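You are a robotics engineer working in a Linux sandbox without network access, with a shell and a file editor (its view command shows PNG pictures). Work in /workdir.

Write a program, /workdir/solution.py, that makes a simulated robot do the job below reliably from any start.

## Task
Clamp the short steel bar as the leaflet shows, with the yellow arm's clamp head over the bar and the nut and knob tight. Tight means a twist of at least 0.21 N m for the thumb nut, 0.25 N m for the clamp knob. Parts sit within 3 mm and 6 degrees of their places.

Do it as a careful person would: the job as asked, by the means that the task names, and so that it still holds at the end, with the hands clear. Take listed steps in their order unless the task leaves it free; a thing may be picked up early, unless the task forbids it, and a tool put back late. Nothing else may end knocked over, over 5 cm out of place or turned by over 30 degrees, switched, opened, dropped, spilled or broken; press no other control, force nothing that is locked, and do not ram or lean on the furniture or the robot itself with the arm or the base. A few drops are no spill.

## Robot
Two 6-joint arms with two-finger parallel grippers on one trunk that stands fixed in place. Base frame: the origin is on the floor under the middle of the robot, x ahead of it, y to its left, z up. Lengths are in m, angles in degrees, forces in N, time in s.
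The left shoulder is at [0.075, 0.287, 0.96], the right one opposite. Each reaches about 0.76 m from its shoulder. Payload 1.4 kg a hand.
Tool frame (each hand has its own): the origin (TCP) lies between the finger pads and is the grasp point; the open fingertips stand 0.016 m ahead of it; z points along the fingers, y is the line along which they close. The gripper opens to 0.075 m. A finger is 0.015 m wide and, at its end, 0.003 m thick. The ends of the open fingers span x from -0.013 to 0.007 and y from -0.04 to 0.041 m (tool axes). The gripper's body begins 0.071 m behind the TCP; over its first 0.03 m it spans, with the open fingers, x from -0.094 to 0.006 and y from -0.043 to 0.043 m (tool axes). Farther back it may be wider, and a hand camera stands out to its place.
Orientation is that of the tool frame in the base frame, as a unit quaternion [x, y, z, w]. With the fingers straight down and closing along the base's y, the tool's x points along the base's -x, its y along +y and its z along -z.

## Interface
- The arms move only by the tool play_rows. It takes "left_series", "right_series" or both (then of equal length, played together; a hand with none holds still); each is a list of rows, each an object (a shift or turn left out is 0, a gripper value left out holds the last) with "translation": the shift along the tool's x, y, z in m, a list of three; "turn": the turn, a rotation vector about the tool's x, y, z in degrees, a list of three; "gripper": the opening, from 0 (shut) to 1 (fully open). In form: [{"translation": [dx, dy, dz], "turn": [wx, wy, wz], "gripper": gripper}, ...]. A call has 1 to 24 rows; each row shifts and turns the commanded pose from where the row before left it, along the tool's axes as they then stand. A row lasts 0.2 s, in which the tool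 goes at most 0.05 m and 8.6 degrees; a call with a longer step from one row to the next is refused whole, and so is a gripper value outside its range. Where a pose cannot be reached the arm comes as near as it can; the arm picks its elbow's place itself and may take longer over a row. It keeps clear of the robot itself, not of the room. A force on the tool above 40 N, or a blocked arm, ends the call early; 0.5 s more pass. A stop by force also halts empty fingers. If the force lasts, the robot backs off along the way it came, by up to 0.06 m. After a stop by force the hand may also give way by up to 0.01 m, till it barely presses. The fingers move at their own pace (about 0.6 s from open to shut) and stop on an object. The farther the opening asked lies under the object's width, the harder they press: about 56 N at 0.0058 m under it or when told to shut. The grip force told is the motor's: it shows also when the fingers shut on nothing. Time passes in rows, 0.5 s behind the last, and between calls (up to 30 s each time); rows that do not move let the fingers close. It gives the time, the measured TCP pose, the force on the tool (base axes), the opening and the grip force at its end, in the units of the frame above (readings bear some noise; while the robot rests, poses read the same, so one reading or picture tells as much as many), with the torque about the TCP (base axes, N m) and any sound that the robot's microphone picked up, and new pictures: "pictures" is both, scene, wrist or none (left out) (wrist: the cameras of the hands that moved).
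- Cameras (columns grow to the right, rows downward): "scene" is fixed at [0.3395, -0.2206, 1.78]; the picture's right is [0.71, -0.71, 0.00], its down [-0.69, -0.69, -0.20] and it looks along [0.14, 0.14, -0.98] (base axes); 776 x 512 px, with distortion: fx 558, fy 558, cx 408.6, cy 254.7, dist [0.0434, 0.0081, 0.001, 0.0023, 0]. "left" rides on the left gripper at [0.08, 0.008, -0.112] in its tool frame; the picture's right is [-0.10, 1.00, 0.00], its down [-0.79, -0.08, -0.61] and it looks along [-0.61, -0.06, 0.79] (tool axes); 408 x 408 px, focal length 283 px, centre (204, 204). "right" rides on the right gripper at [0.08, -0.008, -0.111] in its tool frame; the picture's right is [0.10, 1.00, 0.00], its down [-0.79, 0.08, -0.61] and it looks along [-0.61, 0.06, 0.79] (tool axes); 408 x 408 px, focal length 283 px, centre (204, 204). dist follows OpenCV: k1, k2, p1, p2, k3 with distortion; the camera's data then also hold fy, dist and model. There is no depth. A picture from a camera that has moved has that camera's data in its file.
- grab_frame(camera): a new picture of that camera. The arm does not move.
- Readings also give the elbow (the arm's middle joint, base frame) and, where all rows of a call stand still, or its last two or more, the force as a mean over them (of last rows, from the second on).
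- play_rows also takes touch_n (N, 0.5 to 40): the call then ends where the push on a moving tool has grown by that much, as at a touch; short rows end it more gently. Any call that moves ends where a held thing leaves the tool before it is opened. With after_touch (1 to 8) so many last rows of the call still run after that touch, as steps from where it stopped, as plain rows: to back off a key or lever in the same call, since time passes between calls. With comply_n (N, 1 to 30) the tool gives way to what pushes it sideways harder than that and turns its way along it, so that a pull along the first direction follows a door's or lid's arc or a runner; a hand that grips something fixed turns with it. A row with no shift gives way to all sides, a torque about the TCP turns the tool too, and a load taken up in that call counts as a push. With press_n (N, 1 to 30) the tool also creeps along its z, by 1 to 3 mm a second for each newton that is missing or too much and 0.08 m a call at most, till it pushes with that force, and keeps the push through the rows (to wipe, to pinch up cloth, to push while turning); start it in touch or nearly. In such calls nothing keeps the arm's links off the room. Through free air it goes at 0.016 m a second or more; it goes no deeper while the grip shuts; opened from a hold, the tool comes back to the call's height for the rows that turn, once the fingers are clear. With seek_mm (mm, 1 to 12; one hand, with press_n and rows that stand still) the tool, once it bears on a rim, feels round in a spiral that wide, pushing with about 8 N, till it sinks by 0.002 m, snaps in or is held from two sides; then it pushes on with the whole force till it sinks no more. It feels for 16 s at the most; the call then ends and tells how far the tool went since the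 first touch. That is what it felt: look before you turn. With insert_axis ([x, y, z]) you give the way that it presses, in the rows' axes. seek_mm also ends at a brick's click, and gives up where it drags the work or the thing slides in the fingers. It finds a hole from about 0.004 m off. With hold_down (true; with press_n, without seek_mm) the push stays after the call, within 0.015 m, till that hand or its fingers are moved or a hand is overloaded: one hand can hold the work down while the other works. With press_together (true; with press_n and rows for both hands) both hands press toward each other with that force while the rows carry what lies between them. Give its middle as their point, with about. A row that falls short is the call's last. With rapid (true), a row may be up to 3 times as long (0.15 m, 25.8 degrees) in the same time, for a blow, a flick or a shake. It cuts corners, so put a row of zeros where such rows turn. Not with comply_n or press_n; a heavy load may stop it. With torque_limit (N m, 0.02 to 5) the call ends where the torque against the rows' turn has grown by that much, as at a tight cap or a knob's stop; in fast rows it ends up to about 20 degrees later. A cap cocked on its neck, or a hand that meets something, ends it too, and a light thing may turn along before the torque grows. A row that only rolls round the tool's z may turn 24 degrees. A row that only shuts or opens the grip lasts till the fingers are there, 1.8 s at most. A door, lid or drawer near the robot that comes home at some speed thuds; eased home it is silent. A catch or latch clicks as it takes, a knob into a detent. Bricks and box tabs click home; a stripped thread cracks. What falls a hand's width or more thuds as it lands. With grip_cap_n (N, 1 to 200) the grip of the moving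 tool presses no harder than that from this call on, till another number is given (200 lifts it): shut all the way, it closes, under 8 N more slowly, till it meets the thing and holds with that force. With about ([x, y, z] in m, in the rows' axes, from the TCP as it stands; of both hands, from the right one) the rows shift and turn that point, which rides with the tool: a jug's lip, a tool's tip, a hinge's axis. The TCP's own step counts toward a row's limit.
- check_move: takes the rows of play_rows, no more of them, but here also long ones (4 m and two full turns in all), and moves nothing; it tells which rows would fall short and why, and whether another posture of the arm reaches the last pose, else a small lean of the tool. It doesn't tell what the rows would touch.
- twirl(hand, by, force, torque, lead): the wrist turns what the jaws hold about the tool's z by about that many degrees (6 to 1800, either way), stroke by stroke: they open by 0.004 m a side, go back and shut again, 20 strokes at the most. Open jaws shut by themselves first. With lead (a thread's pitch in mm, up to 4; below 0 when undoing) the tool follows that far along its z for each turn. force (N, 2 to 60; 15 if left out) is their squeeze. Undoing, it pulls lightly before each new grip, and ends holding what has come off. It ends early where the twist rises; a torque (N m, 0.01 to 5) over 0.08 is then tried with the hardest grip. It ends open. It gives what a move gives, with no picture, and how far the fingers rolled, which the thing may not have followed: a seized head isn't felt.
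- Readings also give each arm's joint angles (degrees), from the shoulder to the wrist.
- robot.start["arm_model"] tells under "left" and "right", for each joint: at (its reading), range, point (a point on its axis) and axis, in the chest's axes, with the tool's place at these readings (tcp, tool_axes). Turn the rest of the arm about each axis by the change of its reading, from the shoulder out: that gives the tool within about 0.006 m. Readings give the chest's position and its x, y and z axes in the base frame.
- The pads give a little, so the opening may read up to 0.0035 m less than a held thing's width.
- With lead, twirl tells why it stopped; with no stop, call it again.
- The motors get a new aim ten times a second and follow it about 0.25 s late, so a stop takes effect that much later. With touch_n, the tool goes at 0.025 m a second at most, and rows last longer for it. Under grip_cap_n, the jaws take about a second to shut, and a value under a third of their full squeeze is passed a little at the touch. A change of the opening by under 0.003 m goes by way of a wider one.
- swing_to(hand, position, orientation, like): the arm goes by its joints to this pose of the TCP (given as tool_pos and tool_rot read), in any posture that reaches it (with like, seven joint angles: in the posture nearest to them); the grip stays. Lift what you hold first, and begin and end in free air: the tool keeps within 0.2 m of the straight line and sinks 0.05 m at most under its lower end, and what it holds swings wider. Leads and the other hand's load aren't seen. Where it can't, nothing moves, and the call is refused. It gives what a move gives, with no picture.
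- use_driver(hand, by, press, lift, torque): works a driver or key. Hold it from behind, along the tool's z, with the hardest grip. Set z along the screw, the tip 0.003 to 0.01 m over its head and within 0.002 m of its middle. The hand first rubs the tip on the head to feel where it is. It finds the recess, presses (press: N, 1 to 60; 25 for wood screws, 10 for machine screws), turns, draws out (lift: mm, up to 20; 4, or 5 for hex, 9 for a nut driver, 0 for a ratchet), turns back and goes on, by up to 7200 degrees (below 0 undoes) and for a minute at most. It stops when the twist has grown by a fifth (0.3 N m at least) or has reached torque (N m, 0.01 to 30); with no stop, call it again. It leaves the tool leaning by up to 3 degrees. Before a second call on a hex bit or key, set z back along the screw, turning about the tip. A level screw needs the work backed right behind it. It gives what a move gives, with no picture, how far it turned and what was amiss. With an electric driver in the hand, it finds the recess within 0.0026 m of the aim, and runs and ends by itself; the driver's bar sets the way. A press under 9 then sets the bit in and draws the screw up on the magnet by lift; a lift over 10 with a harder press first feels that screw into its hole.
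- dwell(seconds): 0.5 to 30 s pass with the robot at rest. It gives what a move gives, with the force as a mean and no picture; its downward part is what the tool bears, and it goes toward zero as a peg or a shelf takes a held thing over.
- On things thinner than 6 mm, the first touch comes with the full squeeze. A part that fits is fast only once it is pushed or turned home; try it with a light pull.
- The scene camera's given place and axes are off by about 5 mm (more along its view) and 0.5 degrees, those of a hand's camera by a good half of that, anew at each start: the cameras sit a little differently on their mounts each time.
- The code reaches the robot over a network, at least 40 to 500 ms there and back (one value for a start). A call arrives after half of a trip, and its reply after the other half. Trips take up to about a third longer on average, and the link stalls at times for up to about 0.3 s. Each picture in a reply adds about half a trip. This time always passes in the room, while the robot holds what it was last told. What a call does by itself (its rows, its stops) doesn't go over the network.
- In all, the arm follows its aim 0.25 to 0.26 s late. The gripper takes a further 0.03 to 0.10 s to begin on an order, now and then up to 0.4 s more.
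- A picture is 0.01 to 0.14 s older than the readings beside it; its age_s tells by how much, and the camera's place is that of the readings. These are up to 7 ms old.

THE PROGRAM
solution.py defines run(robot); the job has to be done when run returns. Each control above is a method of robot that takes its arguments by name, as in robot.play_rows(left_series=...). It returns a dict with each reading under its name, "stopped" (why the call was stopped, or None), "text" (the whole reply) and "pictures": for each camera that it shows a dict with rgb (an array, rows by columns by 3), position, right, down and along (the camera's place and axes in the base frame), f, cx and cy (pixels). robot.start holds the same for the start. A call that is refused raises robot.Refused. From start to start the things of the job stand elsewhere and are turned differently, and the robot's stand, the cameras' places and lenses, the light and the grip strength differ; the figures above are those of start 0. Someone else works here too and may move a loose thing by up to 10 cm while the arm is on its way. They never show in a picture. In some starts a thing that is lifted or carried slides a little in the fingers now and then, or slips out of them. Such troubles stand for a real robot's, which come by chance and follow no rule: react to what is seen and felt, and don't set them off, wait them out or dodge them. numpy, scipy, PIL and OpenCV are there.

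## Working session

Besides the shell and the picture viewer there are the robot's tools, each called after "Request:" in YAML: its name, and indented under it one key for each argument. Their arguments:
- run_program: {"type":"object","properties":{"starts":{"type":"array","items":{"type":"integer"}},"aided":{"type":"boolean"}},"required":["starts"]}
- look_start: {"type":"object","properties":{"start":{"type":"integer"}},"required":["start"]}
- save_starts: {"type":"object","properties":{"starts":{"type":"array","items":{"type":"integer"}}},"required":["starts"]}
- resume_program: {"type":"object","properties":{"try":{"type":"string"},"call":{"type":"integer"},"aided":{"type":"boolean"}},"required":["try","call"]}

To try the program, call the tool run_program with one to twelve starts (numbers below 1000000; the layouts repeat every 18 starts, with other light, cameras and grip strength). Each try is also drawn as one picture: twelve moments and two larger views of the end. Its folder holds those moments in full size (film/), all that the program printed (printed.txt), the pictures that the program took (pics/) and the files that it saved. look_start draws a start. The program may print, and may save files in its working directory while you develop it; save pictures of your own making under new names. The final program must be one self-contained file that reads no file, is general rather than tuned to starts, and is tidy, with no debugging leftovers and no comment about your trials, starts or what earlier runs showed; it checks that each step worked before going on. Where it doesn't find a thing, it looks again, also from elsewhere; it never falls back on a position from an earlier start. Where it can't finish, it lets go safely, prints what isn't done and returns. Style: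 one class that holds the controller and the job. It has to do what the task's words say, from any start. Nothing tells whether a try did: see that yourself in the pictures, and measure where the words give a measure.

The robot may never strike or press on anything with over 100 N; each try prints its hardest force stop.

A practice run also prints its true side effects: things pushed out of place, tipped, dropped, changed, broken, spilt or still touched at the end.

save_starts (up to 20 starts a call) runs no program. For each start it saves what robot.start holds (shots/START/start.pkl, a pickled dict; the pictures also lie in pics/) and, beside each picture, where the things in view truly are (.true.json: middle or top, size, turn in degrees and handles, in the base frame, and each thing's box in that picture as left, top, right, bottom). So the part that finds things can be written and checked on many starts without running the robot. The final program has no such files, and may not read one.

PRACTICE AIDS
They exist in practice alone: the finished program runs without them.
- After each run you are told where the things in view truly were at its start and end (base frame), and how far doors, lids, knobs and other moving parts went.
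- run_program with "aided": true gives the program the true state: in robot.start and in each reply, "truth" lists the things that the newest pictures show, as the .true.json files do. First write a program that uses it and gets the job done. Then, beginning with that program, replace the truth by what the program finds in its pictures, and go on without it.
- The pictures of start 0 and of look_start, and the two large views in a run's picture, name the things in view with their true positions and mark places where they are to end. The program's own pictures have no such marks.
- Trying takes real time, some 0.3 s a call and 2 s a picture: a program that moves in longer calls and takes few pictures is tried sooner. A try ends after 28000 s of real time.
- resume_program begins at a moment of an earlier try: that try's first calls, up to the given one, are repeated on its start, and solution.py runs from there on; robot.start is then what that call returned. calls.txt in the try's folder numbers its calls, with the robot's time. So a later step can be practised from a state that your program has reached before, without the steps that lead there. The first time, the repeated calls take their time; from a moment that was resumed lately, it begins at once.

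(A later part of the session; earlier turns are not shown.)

```bash
cd /workdir && ls -la && cat src/a_geom.py && cat src/c_fit.py
```

```text
total 233636
drwxr-xr-x  9 agent agent      4096 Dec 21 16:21 .
drwxr-xr-x 22 root  root       4096 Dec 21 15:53 ..
drwxr-xr-x  2 agent agent      4096 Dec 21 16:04 __pycache__
-rw-r--r--  1 agent agent      2423 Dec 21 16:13 ba.py
-rw-r--r--  1 agent agent      2034 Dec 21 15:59 base.py
-rw-r--r--  1 agent agent    102805 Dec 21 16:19 cams.pkl
-rw-r--r--  1 agent agent       762 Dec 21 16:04 col.py
-rw-r--r--  1 agent agent       263 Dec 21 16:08 crop.py
-rw-r--r--  1 agent agent      1152 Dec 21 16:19 dev.py
-rw-r--r--  1 agent agent      2338 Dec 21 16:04 e.py
-rw-r--r--  1 agent agent      1124 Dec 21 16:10 g.py
-rw-r--r--  1 agent agent      1648 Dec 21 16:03 kin.py
-rw-r--r--  1 agent agent      1059 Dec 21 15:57 lay.py
-rw-r--r--  1 agent agent      3494 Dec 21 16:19 model0.py
-rw-r--r--  1 agent agent       625 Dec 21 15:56 mont.py
-rw-r--r--  1 agent agent 239028017 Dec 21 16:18 obs.pkl
drwxr-xr-x  2 agent agent      4096 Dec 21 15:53 pics
-rw-r--r--  1 agent agent      1340 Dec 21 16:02 rect.py
drwxr-xr-x  9 agent agent      4096 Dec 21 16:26 runs
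drwxr-xr-x 20 agent agent      4096 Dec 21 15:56 shots
-rw-r--r--  1 agent agent      1451 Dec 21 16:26 solution.py
drwxr-xr-x  2 agent agent      4096 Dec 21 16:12 src
drwxr-xr-x  3 agent agent      4096 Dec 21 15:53 start0
-rw-r--r--  1 agent agent       369 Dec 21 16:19 t.py
-rw-r--r--  1 agent agent      1877 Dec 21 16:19 t2.py
-rw-r--r--  1 agent agent      1886 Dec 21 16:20 t3.py
drwxr-xr-x  2 agent agent      4096 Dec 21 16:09 v
"""Builds the bar clamp as its leaflet shows.

Lengths are in mm and angles in degrees.  A pose is a 4 x 4 matrix; a twist is a small turn followed
by a small shift, six numbers in the axes of the pose that it changes.
"""
from types import SimpleNamespace as Record

import cv2
import numpy as np
from numpy.linalg import inv, norm
from scipy.ndimage import gaussian_filter1d
from scipy.optimize import least_squares
from scipy.spatial import ConvexHull
from scipy.spatial.transform import Rotation

X, Y, Z = np.eye(3)


# ---------------------------------------------------------------- poses

def pose(turn=(0, 0, 0), at=(0, 0, 0)):
    """A pose from a rotation (matrix or vector) and a place."""
    T = np.eye(4)
    T[:3, :3] = turn if np.ndim(turn) == 2 else cv2.Rodrigues(np.radians(np.array(turn, float)))[0]
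    T[:3, 3] = at
    return T


def shift(x=0.0, y=0.0, z=0.0):
    return pose(at=(x, y, z))


def twisted(T, twist):
    return T @ pose(twist[:3], twist[3:])


def twist_between(A, B):
    D = inv(A) @ B
    return np.r_[Rotation.from_matrix(D[:3, :3]).as_rotvec(degrees=True), D[:3, 3]]


def carry(T, points):
    return np.asarray(points, float) @ T[:3, :3].T + T[:3, 3]


def adjoint(T):
    """Takes twists in the axes of T to the axes that T is given in."""
    R = T[:3, :3]
    return np.block([[R, np.zeros((3, 3))], [np.radians(np.cross(T[:3, 3], R.T).T), R]])


def spread(turn, move, about=np.eye(4)):
    """The covariance of a twist that scatters so much in the axes of the pose `about`."""
    A = adjoint(about)
    return A @ np.diag(np.r_[np.ones(3) * turn, np.ones(3) * move] ** 2) @ A.T


def heading(vector):
    return np.degrees(np.arctan2(vector[1], vector[0]))


def wrapped(angle, period=360):
    return (angle + period / 2) % period - period / 2


def lattice(*axes):
    return np.stack(np.meshgrid(*axes, indexing="ij"), -1).reshape(-1, len(axes)).astype(float)


# ---------------------------------------------------------------- convex solids

def solid(corners, colour, step=3.0):
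    """The hull of some corners, with its faces and with points along its edges."""
    corners = np.asarray(corners, float)
    hull = ConvexHull(corners)
    _, first, face = np.unique(hull.equations.round(4) + 0.0, axis=0, return_index=True, return_inverse=True)
    face = face.ravel()
    points, tangents, sides = [], [], []
    for i, (triangle, neighbours) in enumerate(zip(hull.simplices, hull.neighbors)):
        for k, j in enumerate(neighbours):
            if face[i] < face[j]:
                a, b = corners[np.delete(triangle, k)]
                n = max(1, round(norm(b - a) / step))
                points += [a + (b - a) * (m + 0.5) / n for m in range(n)]
                tangents += [(b - a) / norm(b - a)] * n
                sides += [(face[i], face[j])] * n
    planes, sides = hull.equations[first], np.array(sides)
    middle = (corners.min(0) + corners.max(0)) / 2
    return Record(corners=corners, colour=colour, planes=planes, middle=middle,
                  radius=norm(corners - middle, axis=1).max(), points=np.array(points),
                  tangents=np.array(tangents), sides=sides,
                  sharp=(planes[sides[:, 0], :3] * planes[sides[:, 1], :3]).sum(1) < 0.85)


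def box(xs, ys, zs, colour, step=3.0):
    return solid(lattice(xs, ys, zs), colour, step)


def turned(profile, colour, at=(0, 0), lying=False, facets=24):
    """A round solid from (radius, height) pairs, upright or lying along y."""
    angle = np.arange(facets) * 2 * np.pi / facets
    corners = np.vstack([np.c_[at[0] + 1.005 * r * np.cos(angle), at[1] + 1.005 * r * np.sin(angle),
                               np.full(facets, h)] for r, h in profile])
    return solid(corners[:, [0, 2, 1]] if lying else corners, colour, 2.5)


def disc(radius, height, colour, at=(0, 0)):
    """A flat round mark, as the mouth of a hole."""
    return turned([(radius, height - 0.3), (radius, height + 0.05)], colour, at, facets=16)


def cast(bodies, rays):
    """Follows rays from the camera into (solids, pose) pairs: depth, colour and normal of the first hit."""
    depth = np.full(len(rays), np.inf)
    colours = np.full(len(rays), "", object)
    normals = np.zeros((len(rays), 3))
    length = norm(rays, axis=1)
    for solids, T in bodies:
        eye, local = inv(T)[:3, 3], rays @ T[:3, :3]
        for s in solids:
            to = s.middle - eye
            near = np.flatnonzero(to @ to - (np.maximum(local @ to, 0) / length) ** 2 < s.radius ** 2)
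            if len(near):
                slope = local[near] @ s.planes[:, :3].T + 1e-12
                reach = -(s.planes[:, :3] @ eye + s.planes[:, 3]) / slope
                entries = np.where(slope < 0, reach, -np.inf)
                entry = entries.max(1)
                hit = (entry < np.where(slope > 0, reach, np.inf).min(1)) & (entry > 1) & (entry < depth[near])
                depth[near[hit]], colours[near[hit]] = entry[hit], s.colour
                normals[near[hit]] = s.planes[entries[hit].argmax(1), :3] @ T[:3, :3].T
    return depth, colours, normals


# ---------------------------------------------------------------- fitting shapes to pictures

def view_of(picture):
    """A picture with its lens distortion taken out, and the camera's pose as the robot tells it."""
    f, centre = picture["f"], np.array([picture["cx"], picture["cy"]]) - 0.5
    rgb = np.ascontiguousarray(picture["rgb"])
    if "dist" in picture:
        lens = np.array([[f, 0, centre[0]], [0, picture["fy"], centre[1]], [0, 0, 1]])
        plain = np.array([[f, 0, centre[0]], [0, f, centre[1]], [0, 0, 1]])
        rgb = cv2.undistort(rgb, lens, np.array(picture["dist"], float), None, plain)
    axes = Rotation.from_matrix(np.c_[picture["right"], picture["down"], picture["along"]]).as_matrix()
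    return Record(rgb=cv2.GaussianBlur(rgb.astype(np.float32), (0, 0), 0.6), f=f, centre=centre,
                  size=np.array(rgb.shape[1::-1]), told=pose(axes, 1000 * np.array(picture["position"])))


def project(view, points):
    return points[..., :2] / np.maximum(points[..., 2:], 1) * view.f + view.centre


def rays_through(view, pixels):
    return np.c_[(pixels - view.centre) / view.f, np.ones(len(pixels))]


def within(view, pixels, margin=0):
    return ((pixels >= margin) & (pixels <= view.size - 1 - margin)).all(-1)


def sample(image, pixels):
    pixels = pixels.astype(np.float32)
    return cv2.remap(image, pixels[..., 0], pixels[..., 1], cv2.INTER_LINEAR, borderMode=cv2.BORDER_REPLICATE)


def tone(rgb):
    """Log colour as brightness, red against green, and blue against both."""
    return np.log(rgb + 12) @ np.array([[0.5, 1.2, -0.5], [0.6, -1.2, -0.5], [0.2, 0.0, 1.0]], np.float32)


def flow(view, T, points):
    """Pixels of a body's points, and how they move with a twist of the body."""
    c = carry(T, points)
    lens = np.zeros((len(c), 2, 3))
    lens[:, 0, 0] = lens[:, 1, 1] = view.f / c[:, 2]
    lens[:, :, 2] = -view.f * c[:, :2] / c[:, 2:] ** 2
    along = lens @ T[:3, :3]
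    return project(view, c), np.concatenate([np.radians(np.cross(points[:, None], along)), along], 2)


def outline(view, solids, T, others, up):
    """The edge points of a body that a camera can see, with the step of colour to expect at each."""
    eye = inv(T)[:3, 3]
    keep = []
    for s in solids:
        facing = (s.planes[:, :3] @ eye + s.planes[:, 3] > 0)[s.sides]
        keep.append((facing[:, 0] != facing[:, 1]) | (s.sharp & facing[:, 0]))
    index = np.flatnonzero(np.concatenate(keep))
    points, tangents = (np.vstack([getattr(s, k) for s in solids])[index] for k in ("points", "tangents"))
    c = carry(T, points)
    pixels = project(view, c)
    along = project(view, carry(T, points + tangents)) - pixels
    ok = np.flatnonzero((c[:, 2] > 20) & within(view, pixels, 4) & (norm(along, axis=1) * c[:, 2] > 0.2 * view.f))
    index, points, c, pixels, along = index[ok], points[ok], c[ok], pixels[ok], along[ok]
    across = along[:, ::-1] * (1, -1) / norm(along, axis=1)[:, None]
    probes = np.vstack([pixels + k * across for k in (0, -1, 1, -3, 3)])
    depth, colours, normals = cast([(solids, T)] + others, rays_through(view, probes))
    colours, light = colours.reshape(5, -1), (normals @ up).reshape(5, -1)
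    light[colours == ""] = 1
    shades = [tone(np.array([COLOURS[k] for k in colours[i]]).reshape(-1, 3)
                   * (0.55 + 0.45 * light[i][:, None])) for i in (1, 2)]
    step = shades[1] - shades[0]
    normals = normals.reshape(5, -1, 3)
    unsure = (norm(step, axis=1) < 0.2) | np.isin(colours[1:3], ("steel",)).any(0)
    step[norm(step, axis=1) < 0.2] = X
    ok = ((depth[:len(c)] > c[:, 2] - 0.8) & ~(colours == "hand").any(0)
          & ((colours[1] != colours[2]) | ((normals[1] * normals[2]).sum(1) < 0.8)))
    return Record(index=index[ok], points=points[ok], across=across[ok], unsure=unsure[ok],
                  step=step[ok], colours=colours[1:3, ok],
                  weight=np.minimum(1, norm(along[ok], axis=1) * 0.75))


def likeness(steps, expected, unsure):
    """From 0 to 1: how well steps of colour that are seen agree with those expected."""
    size = norm(steps, axis=-1)
    trust = np.where(norm(expected[..., 1:], axis=-1, keepdims=True) > 0.15, np.float32([0.25, 1, 1]), np.float32(1))
    steps, expected = steps * trust, expected * trust
    cosine = (steps * expected).sum(-1) / (norm(steps, axis=-1) * norm(expected, axis=-1) + 1e-6)
    cosine = np.where(unsure, np.maximum(np.abs(cosine) * 0.8, 0.6), np.maximum(cosine, 0))
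    return cosine ** 3 * size ** 2 / (size ** 2 + 0.12 ** 2)


def edges_near(view, edge, pixels, reach):
    """Looks across each edge point for steps in the picture: their offsets and their likeness."""
    offsets = np.arange(-reach - 2, reach + 2.01, 0.5)
    line = pixels[:, None] + offsets[:, None] * edge.across[:, None]
    beside = edge.across[:, None, ::-1] * (1, -1)
    profile = sum(sample(view.rgb, line + k * beside) for k in (-1.2, 0, 1.2)) / 3
    slope = norm(profile[:, 4:] - profile[:, :-4], axis=2)
    before, peak, after = slope[:, :-2], slope[:, 1:-1], slope[:, 2:]
    tones = tone(profile)
    score = likeness(tones[:, 6:] - tones[:, :-6], edge.step[:, None], edge.unsure[:, None])
    score *= (peak > before) & (peak >= after)
    found = offsets[3:-3] + 0.25 * np.clip((after - before) / (2 * peak - before - after + 1e-9), -1, 1)
    best = np.argsort(-score, 1)[:, :max(2, int(reach // 2))]
    return np.take_along_axis(found, best, 1), np.take_along_axis(score, best, 1)


def refine(view, edge, T, prior, firmness, widths):
    """Draws a body's edges onto those in the picture, looking less and less widely."""
    for width in widths:
        pixels, motion = flow(view, T, edge.points)
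        J = np.einsum("ni,nij->nj", edge.across, motion)
        found, score = edges_near(view, edge, pixels, np.ceil(2.5 * width))
        off, twist = twist_between(prior, T), np.zeros(6)
        for _ in range(4):
            miss = found - (J @ twist)[:, None]
            belief = score * np.exp(-0.5 * (miss / width) ** 2)
            total = belief.sum(1)
            aim = (belief * found).sum(1) / (total + 1e-9)
            weight = edge.weight * total / (total + 0.25)
            info = (J.T * weight) @ J / (EDGE_NOISE * max(1, width)) ** 2
            pull = (J.T * weight) @ aim / (EDGE_NOISE * max(1, width)) ** 2
            twist = np.linalg.solve(info + firmness, pull - firmness @ off)
        T = twisted(T, twist)
    off = off + twist
    matched = edge.weight @ belief.max(1)
    return Record(pose=T, info=info, matched=matched, share=matched / edge.weight.sum(), edge=edge,
                  merit=matched - off @ firmness @ off, aim=aim - J @ twist, weight=weight)


def likely_poses(view, edge, T, covariance, count):
    """Tries many poses round T against a blurred chart of the picture's edges and gives the best few."""
    pick = np.unique(np.linspace(0, len(edge.points) - 1, 300).astype(int))
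    pixels, motion = flow(view, T, edge.points[pick])
    tones = cv2.resize(tone(view.rgb), None, fx=0.5, fy=0.5, interpolation=cv2.INTER_AREA)
    low = np.maximum((pixels.min(0) / 2 - 40).astype(int), 0)
    high = (pixels.max(0) / 2 + 40).astype(int)
    slopes = [cv2.Sobel(tones[low[1]:high[1], low[0]:high[0]], -1, *d, ksize=1) for d in ((1, 0), (0, 1))]
    sector = np.round(np.arctan2(edge.across[pick, 1], edge.across[pick, 0]) / (np.pi / 6))
    trend = np.sign(edge.step[pick]) * (np.abs(edge.step[pick]) > (0.35, 0.18, 0.3))
    _, first, kind = np.unique(np.c_[sector % 12, trend, edge.unsure[pick]], axis=0, return_index=True,
                               return_inverse=True)
    charts = []
    for k in pick[first]:
        cos, sin = edge.across[k].tolist()
        steps, side = cos * slopes[0] + sin * slopes[1], cos * slopes[1] - sin * slopes[0]
        power = (steps ** 2).sum(2)
        chart = likeness(steps, edge.step[k].astype(np.float32), edge.unsure[k]) \
            * (power / (power + (side ** 2).sum(2) + 1e-6)) ** 3
        chart = cv2.GaussianBlur(cv2.dilate(chart.astype(np.float32), np.ones((3, 3))), (0, 0), 1.0)
        charts.append(np.pad(chart - cv2.blur(chart, (15, 15)) * 0.7, 1))
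    charts, firmness = np.array(charts), inv(covariance)

    def merit(twists):
        at = ((pixels + np.einsum("nij,kj->kni", motion, twists, optimize=True)) / 2 - low + 1.25).astype(int)
        at = np.clip(at, 0, np.array(charts.shape[:0:-1]) - 1)
        return charts[kind.ravel(), at[..., 1], at[..., 0]] @ edge.weight[pick] \
            - 0.3 * ((twists @ firmness) * twists).sum(1)

    draw, root = np.random.default_rng(0), np.linalg.cholesky(covariance)
    twists = 1.3 * draw.standard_normal((4000, 6)) @ root.T
    grain = np.linalg.cholesky(inv(firmness + np.einsum("nij,nik->jk", motion, motion) / len(pick) / 3 ** 2))
    twists = twists[np.argsort(-merit(twists))[:40]]
    for scale in (1, 0.8, 0.6, 0.4):
        tries = twists[:, None] + scale * draw.standard_normal((40, 30, 6)) @ grain.T
        tries[:, 0] = twists
        twists = tries[np.arange(40), merit(tries.reshape(-1, 6)).reshape(40, 30).argmax(1)]
    chosen = []
    for twist in twists[np.argsort(-merit(twists))]:
        if len(chosen) < count and all(norm(motion @ (twist - other), axis=1).mean() > 3 for other in chosen):
            chosen.append(twist)
    return [twisted(T, twist) for twist in chosen]


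def fit(view, solids, prior, covariance, others, up, search=0):
    """The pose of a body in the camera's axes, near a prior one; None if too little of it is in view."""
    edge, firmness = outline(view, solids, prior, others, up), inv(covariance)
    if len(edge.points) < 8:
        return None
    starts = [prior] + (likely_poses(view, edge, prior, covariance, search) if search else [])
    best = max((refine(view, edge, T, prior, firmness, (4, 2.5, 1.5, 1)) for T in starts), key=lambda r: r.merit)
    edge = outline(view, solids, best.pose, others, up)
    if len(edge.points) < 8:
        return None
    return refine(view, edge, best.pose, prior, firmness, (2, 1.2, 0.8))
```

```bash
cd /workdir && cat model0.py && cat dev.py && cat base.py && cat kin.py && cat col.py && cat ba.py
```

```text
EDGE_NOISE=1.0
COLOURS = {"": (70, 85, 64), "plate": (95, 88, 73), "red": (138, 38, 20), "yellow": (175, 150, 8),
           "white": (175, 160, 135), "dark": (42, 40, 36), "steel": (140, 135, 113), "wood": (122, 88, 50),
           "blue": (30, 60, 100), "orange": (185, 70, 20), "brass": (150, 110, 30), "cherry": (170, 43, 26),
           "hand": (45, 43, 40), "finger": (45, 43, 40), "label": (48, 45, 41), "hole": (45, 28, 12)}
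G=dict(pl=-188,pr=88,pf=-135,pb=131,pz=10,
  bl=-172,br=71,bf=-116,bb=69,bw=8,bh=5,
  ll=-141.5,lr=-58,lf=-115,lb=-96,
  k1=-38,k2=38,ki=23.3,kj=13.3,ko=27.5,kp=17.5,kz=13.5,
  dv=-78,dr=4,dz=22,sv=-110,sr=4,sz=50,
  gl=-186,gr=86,gf=97,gb=127,gz0=77,gz1=107,pw=26,
  w0=24,w1=27,hr=4.5,hv=112,
  cu=-134,cw=23,cf=88,cb=136,cz0=68,cz1=118,aw=12,az0=80,az1=104,er=20,ez0=70,ez1=106,ev=0,tr=12,tz=118,ti=8,
  hu=150,hv0=-6,wl=130,wr=231,wf=-21,wb=11,wz=30,pu=151,pv=-5,prr=11,pz1=52,ru=211,rr=7,rz=72,
  bu=-248,bv=5,bz=20)
def fixture(g,car=True):
    g=Record(**g); S=[box((g.pl,g.pr),(g.pf,g.pb),(0,g.pz),'plate',4)]
    for u in(g.bl,g.br):
        for v in(g.bf,g.bb):
            S+=[turned([(g.bw,g.pz-1),(g.bw,g.pz+1)],'white',(u,v),facets=16)]
            a=np.radians(np.arange(6)*60+g.ba); S+=[solid([(u+g.bx*np.cos(t),v+g.bx*np.sin(t),z) for t in a for z in(g.pz,g.pz+g.bh)],'dark')]
    S+=[box((g.ll,g.lr),(g.lf,g.lb),(g.pz-1,g.pz+.1),'label')]
    for v in(g.k1,g.k2):
        for s in(-1,1):
            S+=[box((s*g.ki,s*g.ko),(v-g.kp,v+g.kp),(g.pz-1,g.kz),'plate'),box((-g.ko,g.ko),(v+s*g.kj,v+s*g.kp),(g.pz-1,g.kz),'plate')]
    S+=[turned([(g.dr,g.pz-1),(g.dr,g.dz-1),(g.dr-1,g.dz)],'steel',(0,g.dv),facets=16),turned([(g.sr,g.pz-1),(g.sr,g.sz-1),(g.sr-1,g.sz)],'steel',(0,g.sv),facets=16)]
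    S+=[box((g.gl,g.gr),(g.gf,g.gb),(g.gz0,g.gz1),'red',4),box((g.gl,g.gl+g.pw),(g.gf,g.gb),(g.pz-1,g.gz0+1),'red',4),box((g.gr-g.pw,g.gr),(g.gf,g.gb),(g.pz-1,g.gz0+1),'red',4)]
    for s in(-1,1): S+=[box((s*g.w0,s*g.w1),(g.gf-.2,g.gb+.2),(g.gz0+1,g.gz1+.2),'white')]
    S+=[disc(g.hr,g.gz1,'hole',(0,g.hv))]
    u=g.cu
    S+=[box((u-g.cw,u+g.cw),(g.cf,g.cb),(g.cz0,g.cz1),'yellow'),disc(g.hr,g.cz1,'hole',(u,g.hv)),box((u-g.aw,u+g.aw),(10,100),(g.az0,g.az1),'yellow'),
        turned([(g.er,g.ez0),(g.er,g.ez1)],'yellow',(u,g.ev),facets=32),turned([(g.tr,g.ez1-1),(g.tr,g.tz-1.5),(g.tr-1.5,g.tz)],'steel',(u,g.ev)),disc(g.ti,g.tz,'hole',(u,g.ev))]
    S+=[box((g.wl,g.wr),(g.wf,g.wb),(0,g.wz),'wood'),turned([(g.prr,g.wz),(g.prr,g.pz1-2),(g.prr-2,g.pz1)],'cherry',(g.pu,g.pv)),turned([(g.rr,0),(g.rr,g.rz-1.5),(g.rr-1.5,g.rz)],'steel',(g.ru,g.pv))]
    S+=[turned([(12.5,g.bv-60),(12.5,g.bv+60)],'steel',(g.bu,g.bz),lying=True)]
    return S
def handmask(w):
    S=[box((-100,9),(-70,70),(-105,-62),'hand',99)]
    for s in(-1,1):
        S.append(solid([(x,s*(w/2+y),z) for z,x0,x1,t in((20,-10,8,6),(-60,-56,11,26)) for x in(x0,x1) for y in(-3,t)],'hand',99))
    return S
G=dict(pl=-190,pr=90,pf=-135,pb=135,pz=12,bl=-172.5,br=72.5,bf=-117.5,bb=70,bw=8.3,bh=5.6,ba=40,bx=6.7,ll=-142.6,lr=-57.7,lf=-115.3,lb=-95.4,
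 k1=-38,k2=38,ki=23.15,kj=13.15,ko=27.8,kp=17.7,kz=16.4,dv=-78,dr=3.5,dz=26,sv=-110,sr=3.85,sz=47,gl=-190,gr=90,gf=100.1,gb=130.3,gz0=78.6,gz1=104,pw=29.7,
 w0=24.3,w1=27.9,hr=4.5,hv=115.2,cu=-130.2,cw=23.9,cf=91.5,cb=139,cz0=71,cz1=116.2,aw=11.4,az0=79.5,az1=101.4,er=19.8,ez0=72.8,ez1=104.5,ev=0,tr=11.85,tz=116.8,ti=8.4,
 wl=135.3,wr=235,wf=-16,wb=16,wz=32,pu=155,pv=0,prr=10.7,pz1=51.8,ru=215,rr=7,rz=72,bu=-245,bv=10,bz=20.5)
import os; os.environ["OMP_NUM_THREADS"]="1"; os.environ["OPENBLAS_NUM_THREADS"]="1"
import pickle,json,time,sys
for f in('src/a_geom.py','model0.py','src/c_fit.py'): exec(open('/workdir/'+f).read())
from mont import mont
np.set_printoptions(precision=2,suppress=True,linewidth=170)
MOUNT={'left':pose((-28.42,-31.36,91.75),(80,8,-111)),'right':pose((-30.55,-27.7,81.11),(80,-8,-111))}
def trueF(truth):
    arm=[t for t in truth if 'clamp arm' in t['name']][0]; a=np.array(arm['axis']); a/=norm(a); b=np.cross(Z,a)
    return pose(np.array([a,b,Z]).T,np.array(arm['centre'])*1e3+130*a-68*b-92*Z)
def draw(view,rs,k=2,txt=''):
    im=cv2.resize((255*(view.rgb[...,::-1]/255)**.75).astype(np.uint8),None,fx=k,fy=k,interpolation=cv2.INTER_CUBIC)
    for r in rs:
        if r is None: continue
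        px=project(view,carry(r.pose,r.edge.points))
        for p,w in zip(px,r.weight/r.edge.weight):
            cv2.circle(im,tuple((((p+.5)*k-.5)*16).astype(int)),14,(255,255,0) if w>.4 else (255,0,255),-1,cv2.LINE_AA,4)
    if im.shape[0]==im.shape[1]: im=im[::-1,::-1].copy()
    cv2.putText(im,txt,(5,im.shape[0]-8),0,.6,(255,255,255),2)
    return im
import numpy as np, pickle, os, time
from scipy.spatial.transform import Rotation as Rot
np.set_printoptions(precision=4,suppress=True,linewidth=160)
def toolR(az,tilt,roll=0):
    """fingers lean by tilt toward azimuth az (deg), then roll about tool z"""
    R0=np.array([[-1,0,0],[0,1,0],[0,0,-1.]])
    return Rot.from_euler('z',az,degrees=True).as_matrix()@Rot.from_euler('y',-tilt,degrees=True).as_matrix()@R0@Rot.from_euler('z',roll,degrees=True).as_matrix()
class X:
    def __init__(s,robot):
        s.r=robot; s.last=robot.start; s.log=[]
        s.cmd={h:s.pose(h) for h in('left','right')}
    def pose(s,h):
        return np.array(s.last[h+'_tool_pos']),Rot.from_quat(s.last[h+'_tool_rot']).as_matrix()
    def rows(s,h,p,R,g=None,step=0.03,ang=7,hold=2):
        p0,R0=s.cmd[h]
        rv=Rot.from_matrix(R0.T@R).as_rotvec()
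        n=int(max(1,np.ceil(np.linalg.norm(p-p0)/step),np.ceil(np.degrees(np.linalg.norm(rv))/ang)))
        out=[]
        for k in range(n):
            Rk=R0@Rot.from_rotvec(rv*k/n).as_matrix()
            d={'translation':list(map(float,Rk.T@(p-p0)/n)),'turn':list(map(float,np.degrees(rv)/n))}
            if g is not None: d['gripper']=g
            out.append(d)
        return out+[{'translation':[0,0,0]}]*hold
    def go(s,h,p,R,g=None,pic='wrist',step=0.03,ang=7,hold=2,tag='',**kw):
        p=np.array(p,float); rows=s.rows(h,p,R,g,step,ang,hold)
        while rows:
            a,rows=rows[:24],rows[24:]
            s.last=s.r.play_rows(**{h+'_series':a},pictures=pic if not rows else 'none',**kw)
            if s.last['stopped']: print('STOP',s.last['stopped']); break
        s.cmd[h]=(p,R)
        pm,Rm=s.pose(h)
        print(tag,h,'t',s.last['clock'],'cmd',p,'err',(pm-p)*1e3,'rot',Rot.from_matrix(Rm@R.T).as_rotvec(degrees=True).round(2),'F',s.last[h+'_wrist_force'],'q',s.last[h+'_joint angles'],'w',s.last[h+'_width'])
        s.log.append(dict(s.last,tag=tag,hand=h,cmd=(p,R)))
        return s.last
    def save(s,n='log.pkl'):
        pickle.dump(s.log,open(n,'wb'))
import numpy as np
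from scipy.spatial.transform import Rotation as Rot
def rot(axis,deg):
    return Rot.from_rotvec(np.asarray(axis,float)*np.radians(deg)).as_matrix()
def pose(R=np.eye(3),p=(0,0,0)):
    T=np.eye(4); T[:3,:3]=R; T[:3,3]=p; return T
inv=np.linalg.inv
Z=np.array([0,0,1.])
class Kin:
    def __init__(s,start,hand):
        m=start['arm_model'][hand]; j=[0,1,3,4,5,6]
        chest=np.array(start['chest position'])*1e3
        s.at=np.array(m['at'])[j]; s.range=np.array(m['range'])[j]
        s.pt=np.array(m['point'])[j]*1e3+chest; s.ax=np.array(m['axis'])[j]; s.ax/=np.linalg.norm(s.ax,axis=1)[:,None]
        A=np.array(m['tool_axes']); 
        s.home=pose(Rot.from_matrix(A.T).as_matrix(),np.array(m['tcp'])*1e3+chest)
        s.side=s.ax[0,2]
    def fk(s,q):
        T=np.eye(4)
        for p,a,d in zip(s.pt,s.ax,q-s.at):
            R=rot(a,d); T=T@pose(R,p-R@p)
        return T@s.home
    def ik(s,T):
        R=T[:3,:3]; z=R[:,2]
        W=T[:3,3]+R@[-44,0,-166.4]-[s.pt[0,0],s.pt[0,1],s.pt[1,2]]
        az=np.arctan2(W[1],W[0]); e=np.array([np.cos(az),np.sin(az),0]); n=np.array([-e[1],e[0],0])
        ph=np.arctan2(z@e,z[2])%(2*np.pi)
        r=W@e-20-73.7*np.sin(ph); h=W[2]-73.7*np.cos(ph)
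        D=np.hypot(r,h); a,b=264.,252.25
        c=np.clip((D*D-a*a-b*b)/(2*a*b),-1,1); el=np.arccos(c)
        q2=np.arctan2(r,h)-np.arctan2(b*np.sin(el),a+b*c)
        q4=el+np.radians(13.76); q5=ph-q2-q4
        q6=np.pi/2-s.side*np.arcsin(np.clip(z@n,-1,1))
        x0=np.cos(ph)*e-np.sin(ph)*Z
        q7=s.side*np.arctan2(np.cross(x0,R[:,0])@z,x0@R[:,0])
        return np.degrees([s.side*az,q2,q4,q5,q6,q7]),a+b-D
import numpy as np
from kin import *
def grid(xs,ys,zs): return np.array(np.meshgrid(xs,ys,zs)).reshape(3,-1).T
def hand_points(w):
    P=[]
    for z in np.arange(16,-72,-8.):
        x0=max(-94,-3-0.85*(16-z)) if z>-50 else -94; t=3+(16-z)*0.3
        for s in(-1,1): P.append(grid(np.linspace(x0,7,max(2,int((7-x0)/12)+1)),[s*w/2,s*(w/2+t)],[z]))
    P.append(grid(np.linspace(-94,6,7),np.linspace(-45,45,7),[-71,-90]))
    P.append(grid([70,88,106],[-22,0,22],[-104,-122,-140])); P.append(grid([0,20,40,60],[-10,10],[-115]))
    P.append(grid([-76,-44,-12],[-32,0,32],[-110,-140,-170,-200]))
    return np.vstack(P)
def boxdist(P,lo,hi):
    d=np.maximum(np.array(lo)-P,P-np.array(hi)); return np.linalg.norm(np.maximum(d,0),axis=-1)+np.minimum(d.max(-1),0)
from dev import *
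def bary(S):
    out=[];o=0
    for s in S:
        for p,t in zip(s.points,s.tangents):
            d=s.corners-p; on=np.flatnonzero(norm(np.cross(d,t),axis=1)<1e-5); x=d[on]@t
            a,b=on[x.argmin()],on[x.argmax()]; out.append((a+o,b+o,-x.min()/(x.max()-x.min())))
        o+=len(s.corners)
    out=np.array(out); return out[:,0].astype(int),out[:,1].astype(int),out[:,2]
def ba(model,g,obs,sig,rounds,verbose=True):
    """obs: Records(view,T,prior,cov,others,up, [arg])"""
    keys=list(g); g0=np.array([g[k] for k in keys],float); x=g0.copy(); sg=np.array([sig.get(k,sig['*']) for k in keys])
    for width in rounds:
        cache={}
        H=np.diag(1/sg**2); b=(g0-x)/sg**2; back=[]; tot=0;n=0
        for o in obs:
            arg=getattr(o,'arg',())
            if arg not in cache:
                S=model(dict(zip(keys,x)),*arg); ia,ib,t=bary(S); C=np.vstack([s.corners for s in S]); D=[]
                real=globals()['solid']; import dev
                dev.solid=lambda c,*a,**k:Record(corners=np.asarray(c,float))
                for k in range(len(keys)):
                    y=x.copy(); y[k]+=.01
                    D.append((np.vstack([s.corners for s in model(dict(zip(keys,y)),*arg)])-C)/.01)
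                dev.solid=real
                D=np.array(D).transpose(1,2,0); cache[arg]=(S,D[ia]*(1-t)[:,None,None]+D[ib]*t[:,None,None])
            S,D=cache[arg]
            e=outline(o.view,S,o.T,o.others,o.up)
            if len(e.points)<20: continue
            firm=inv(o.cov); r=refine(o.view,e,o.T,o.prior,firm,(width*1.5,width)); o.T=r.pose; o.r=r
            px,mo=flow(o.view,o.T,e.points); J=np.einsum('ni,nij->nj',e.across,mo); K=np.einsum('ni,nij->nj',J[:,3:],D[e.index])
            w=r.weight/max(1,width)**2*getattr(o,'w',1)
            A=(J.T*w)@J+firm; B=(J.T*w)@K; ga=(J.T*w)@r.aim-firm@twist_between(o.prior,o.T)
            Ai=inv(A); H+=(K.T*w)@K-B.T@Ai@B; b+=(K.T*w)@r.aim-B.T@Ai@ga; back.append((o,Ai,B,ga)); tot+=r.weight@r.aim**2; n+=r.weight.sum()
        dx=np.linalg.solve(H,b)*1.3; x+=dx
        for o,Ai,B,ga in back: o.T=twisted(o.T,Ai@(ga-B@dx))
        if verbose: print(width,'rms',np.sqrt(tot/n).round(3),'share',np.mean([o.r.share for o,*_ in back]).round(3),'step',np.abs(dx).max().round(2),flush=True)
    sd=np.sqrt(np.diag(inv(H)))
    print(', '.join('%s=%.2f(%.2f)'%(k,a,s) for k,a,s in zip(keys,x,sd)))
    return dict(zip(keys,x))
```

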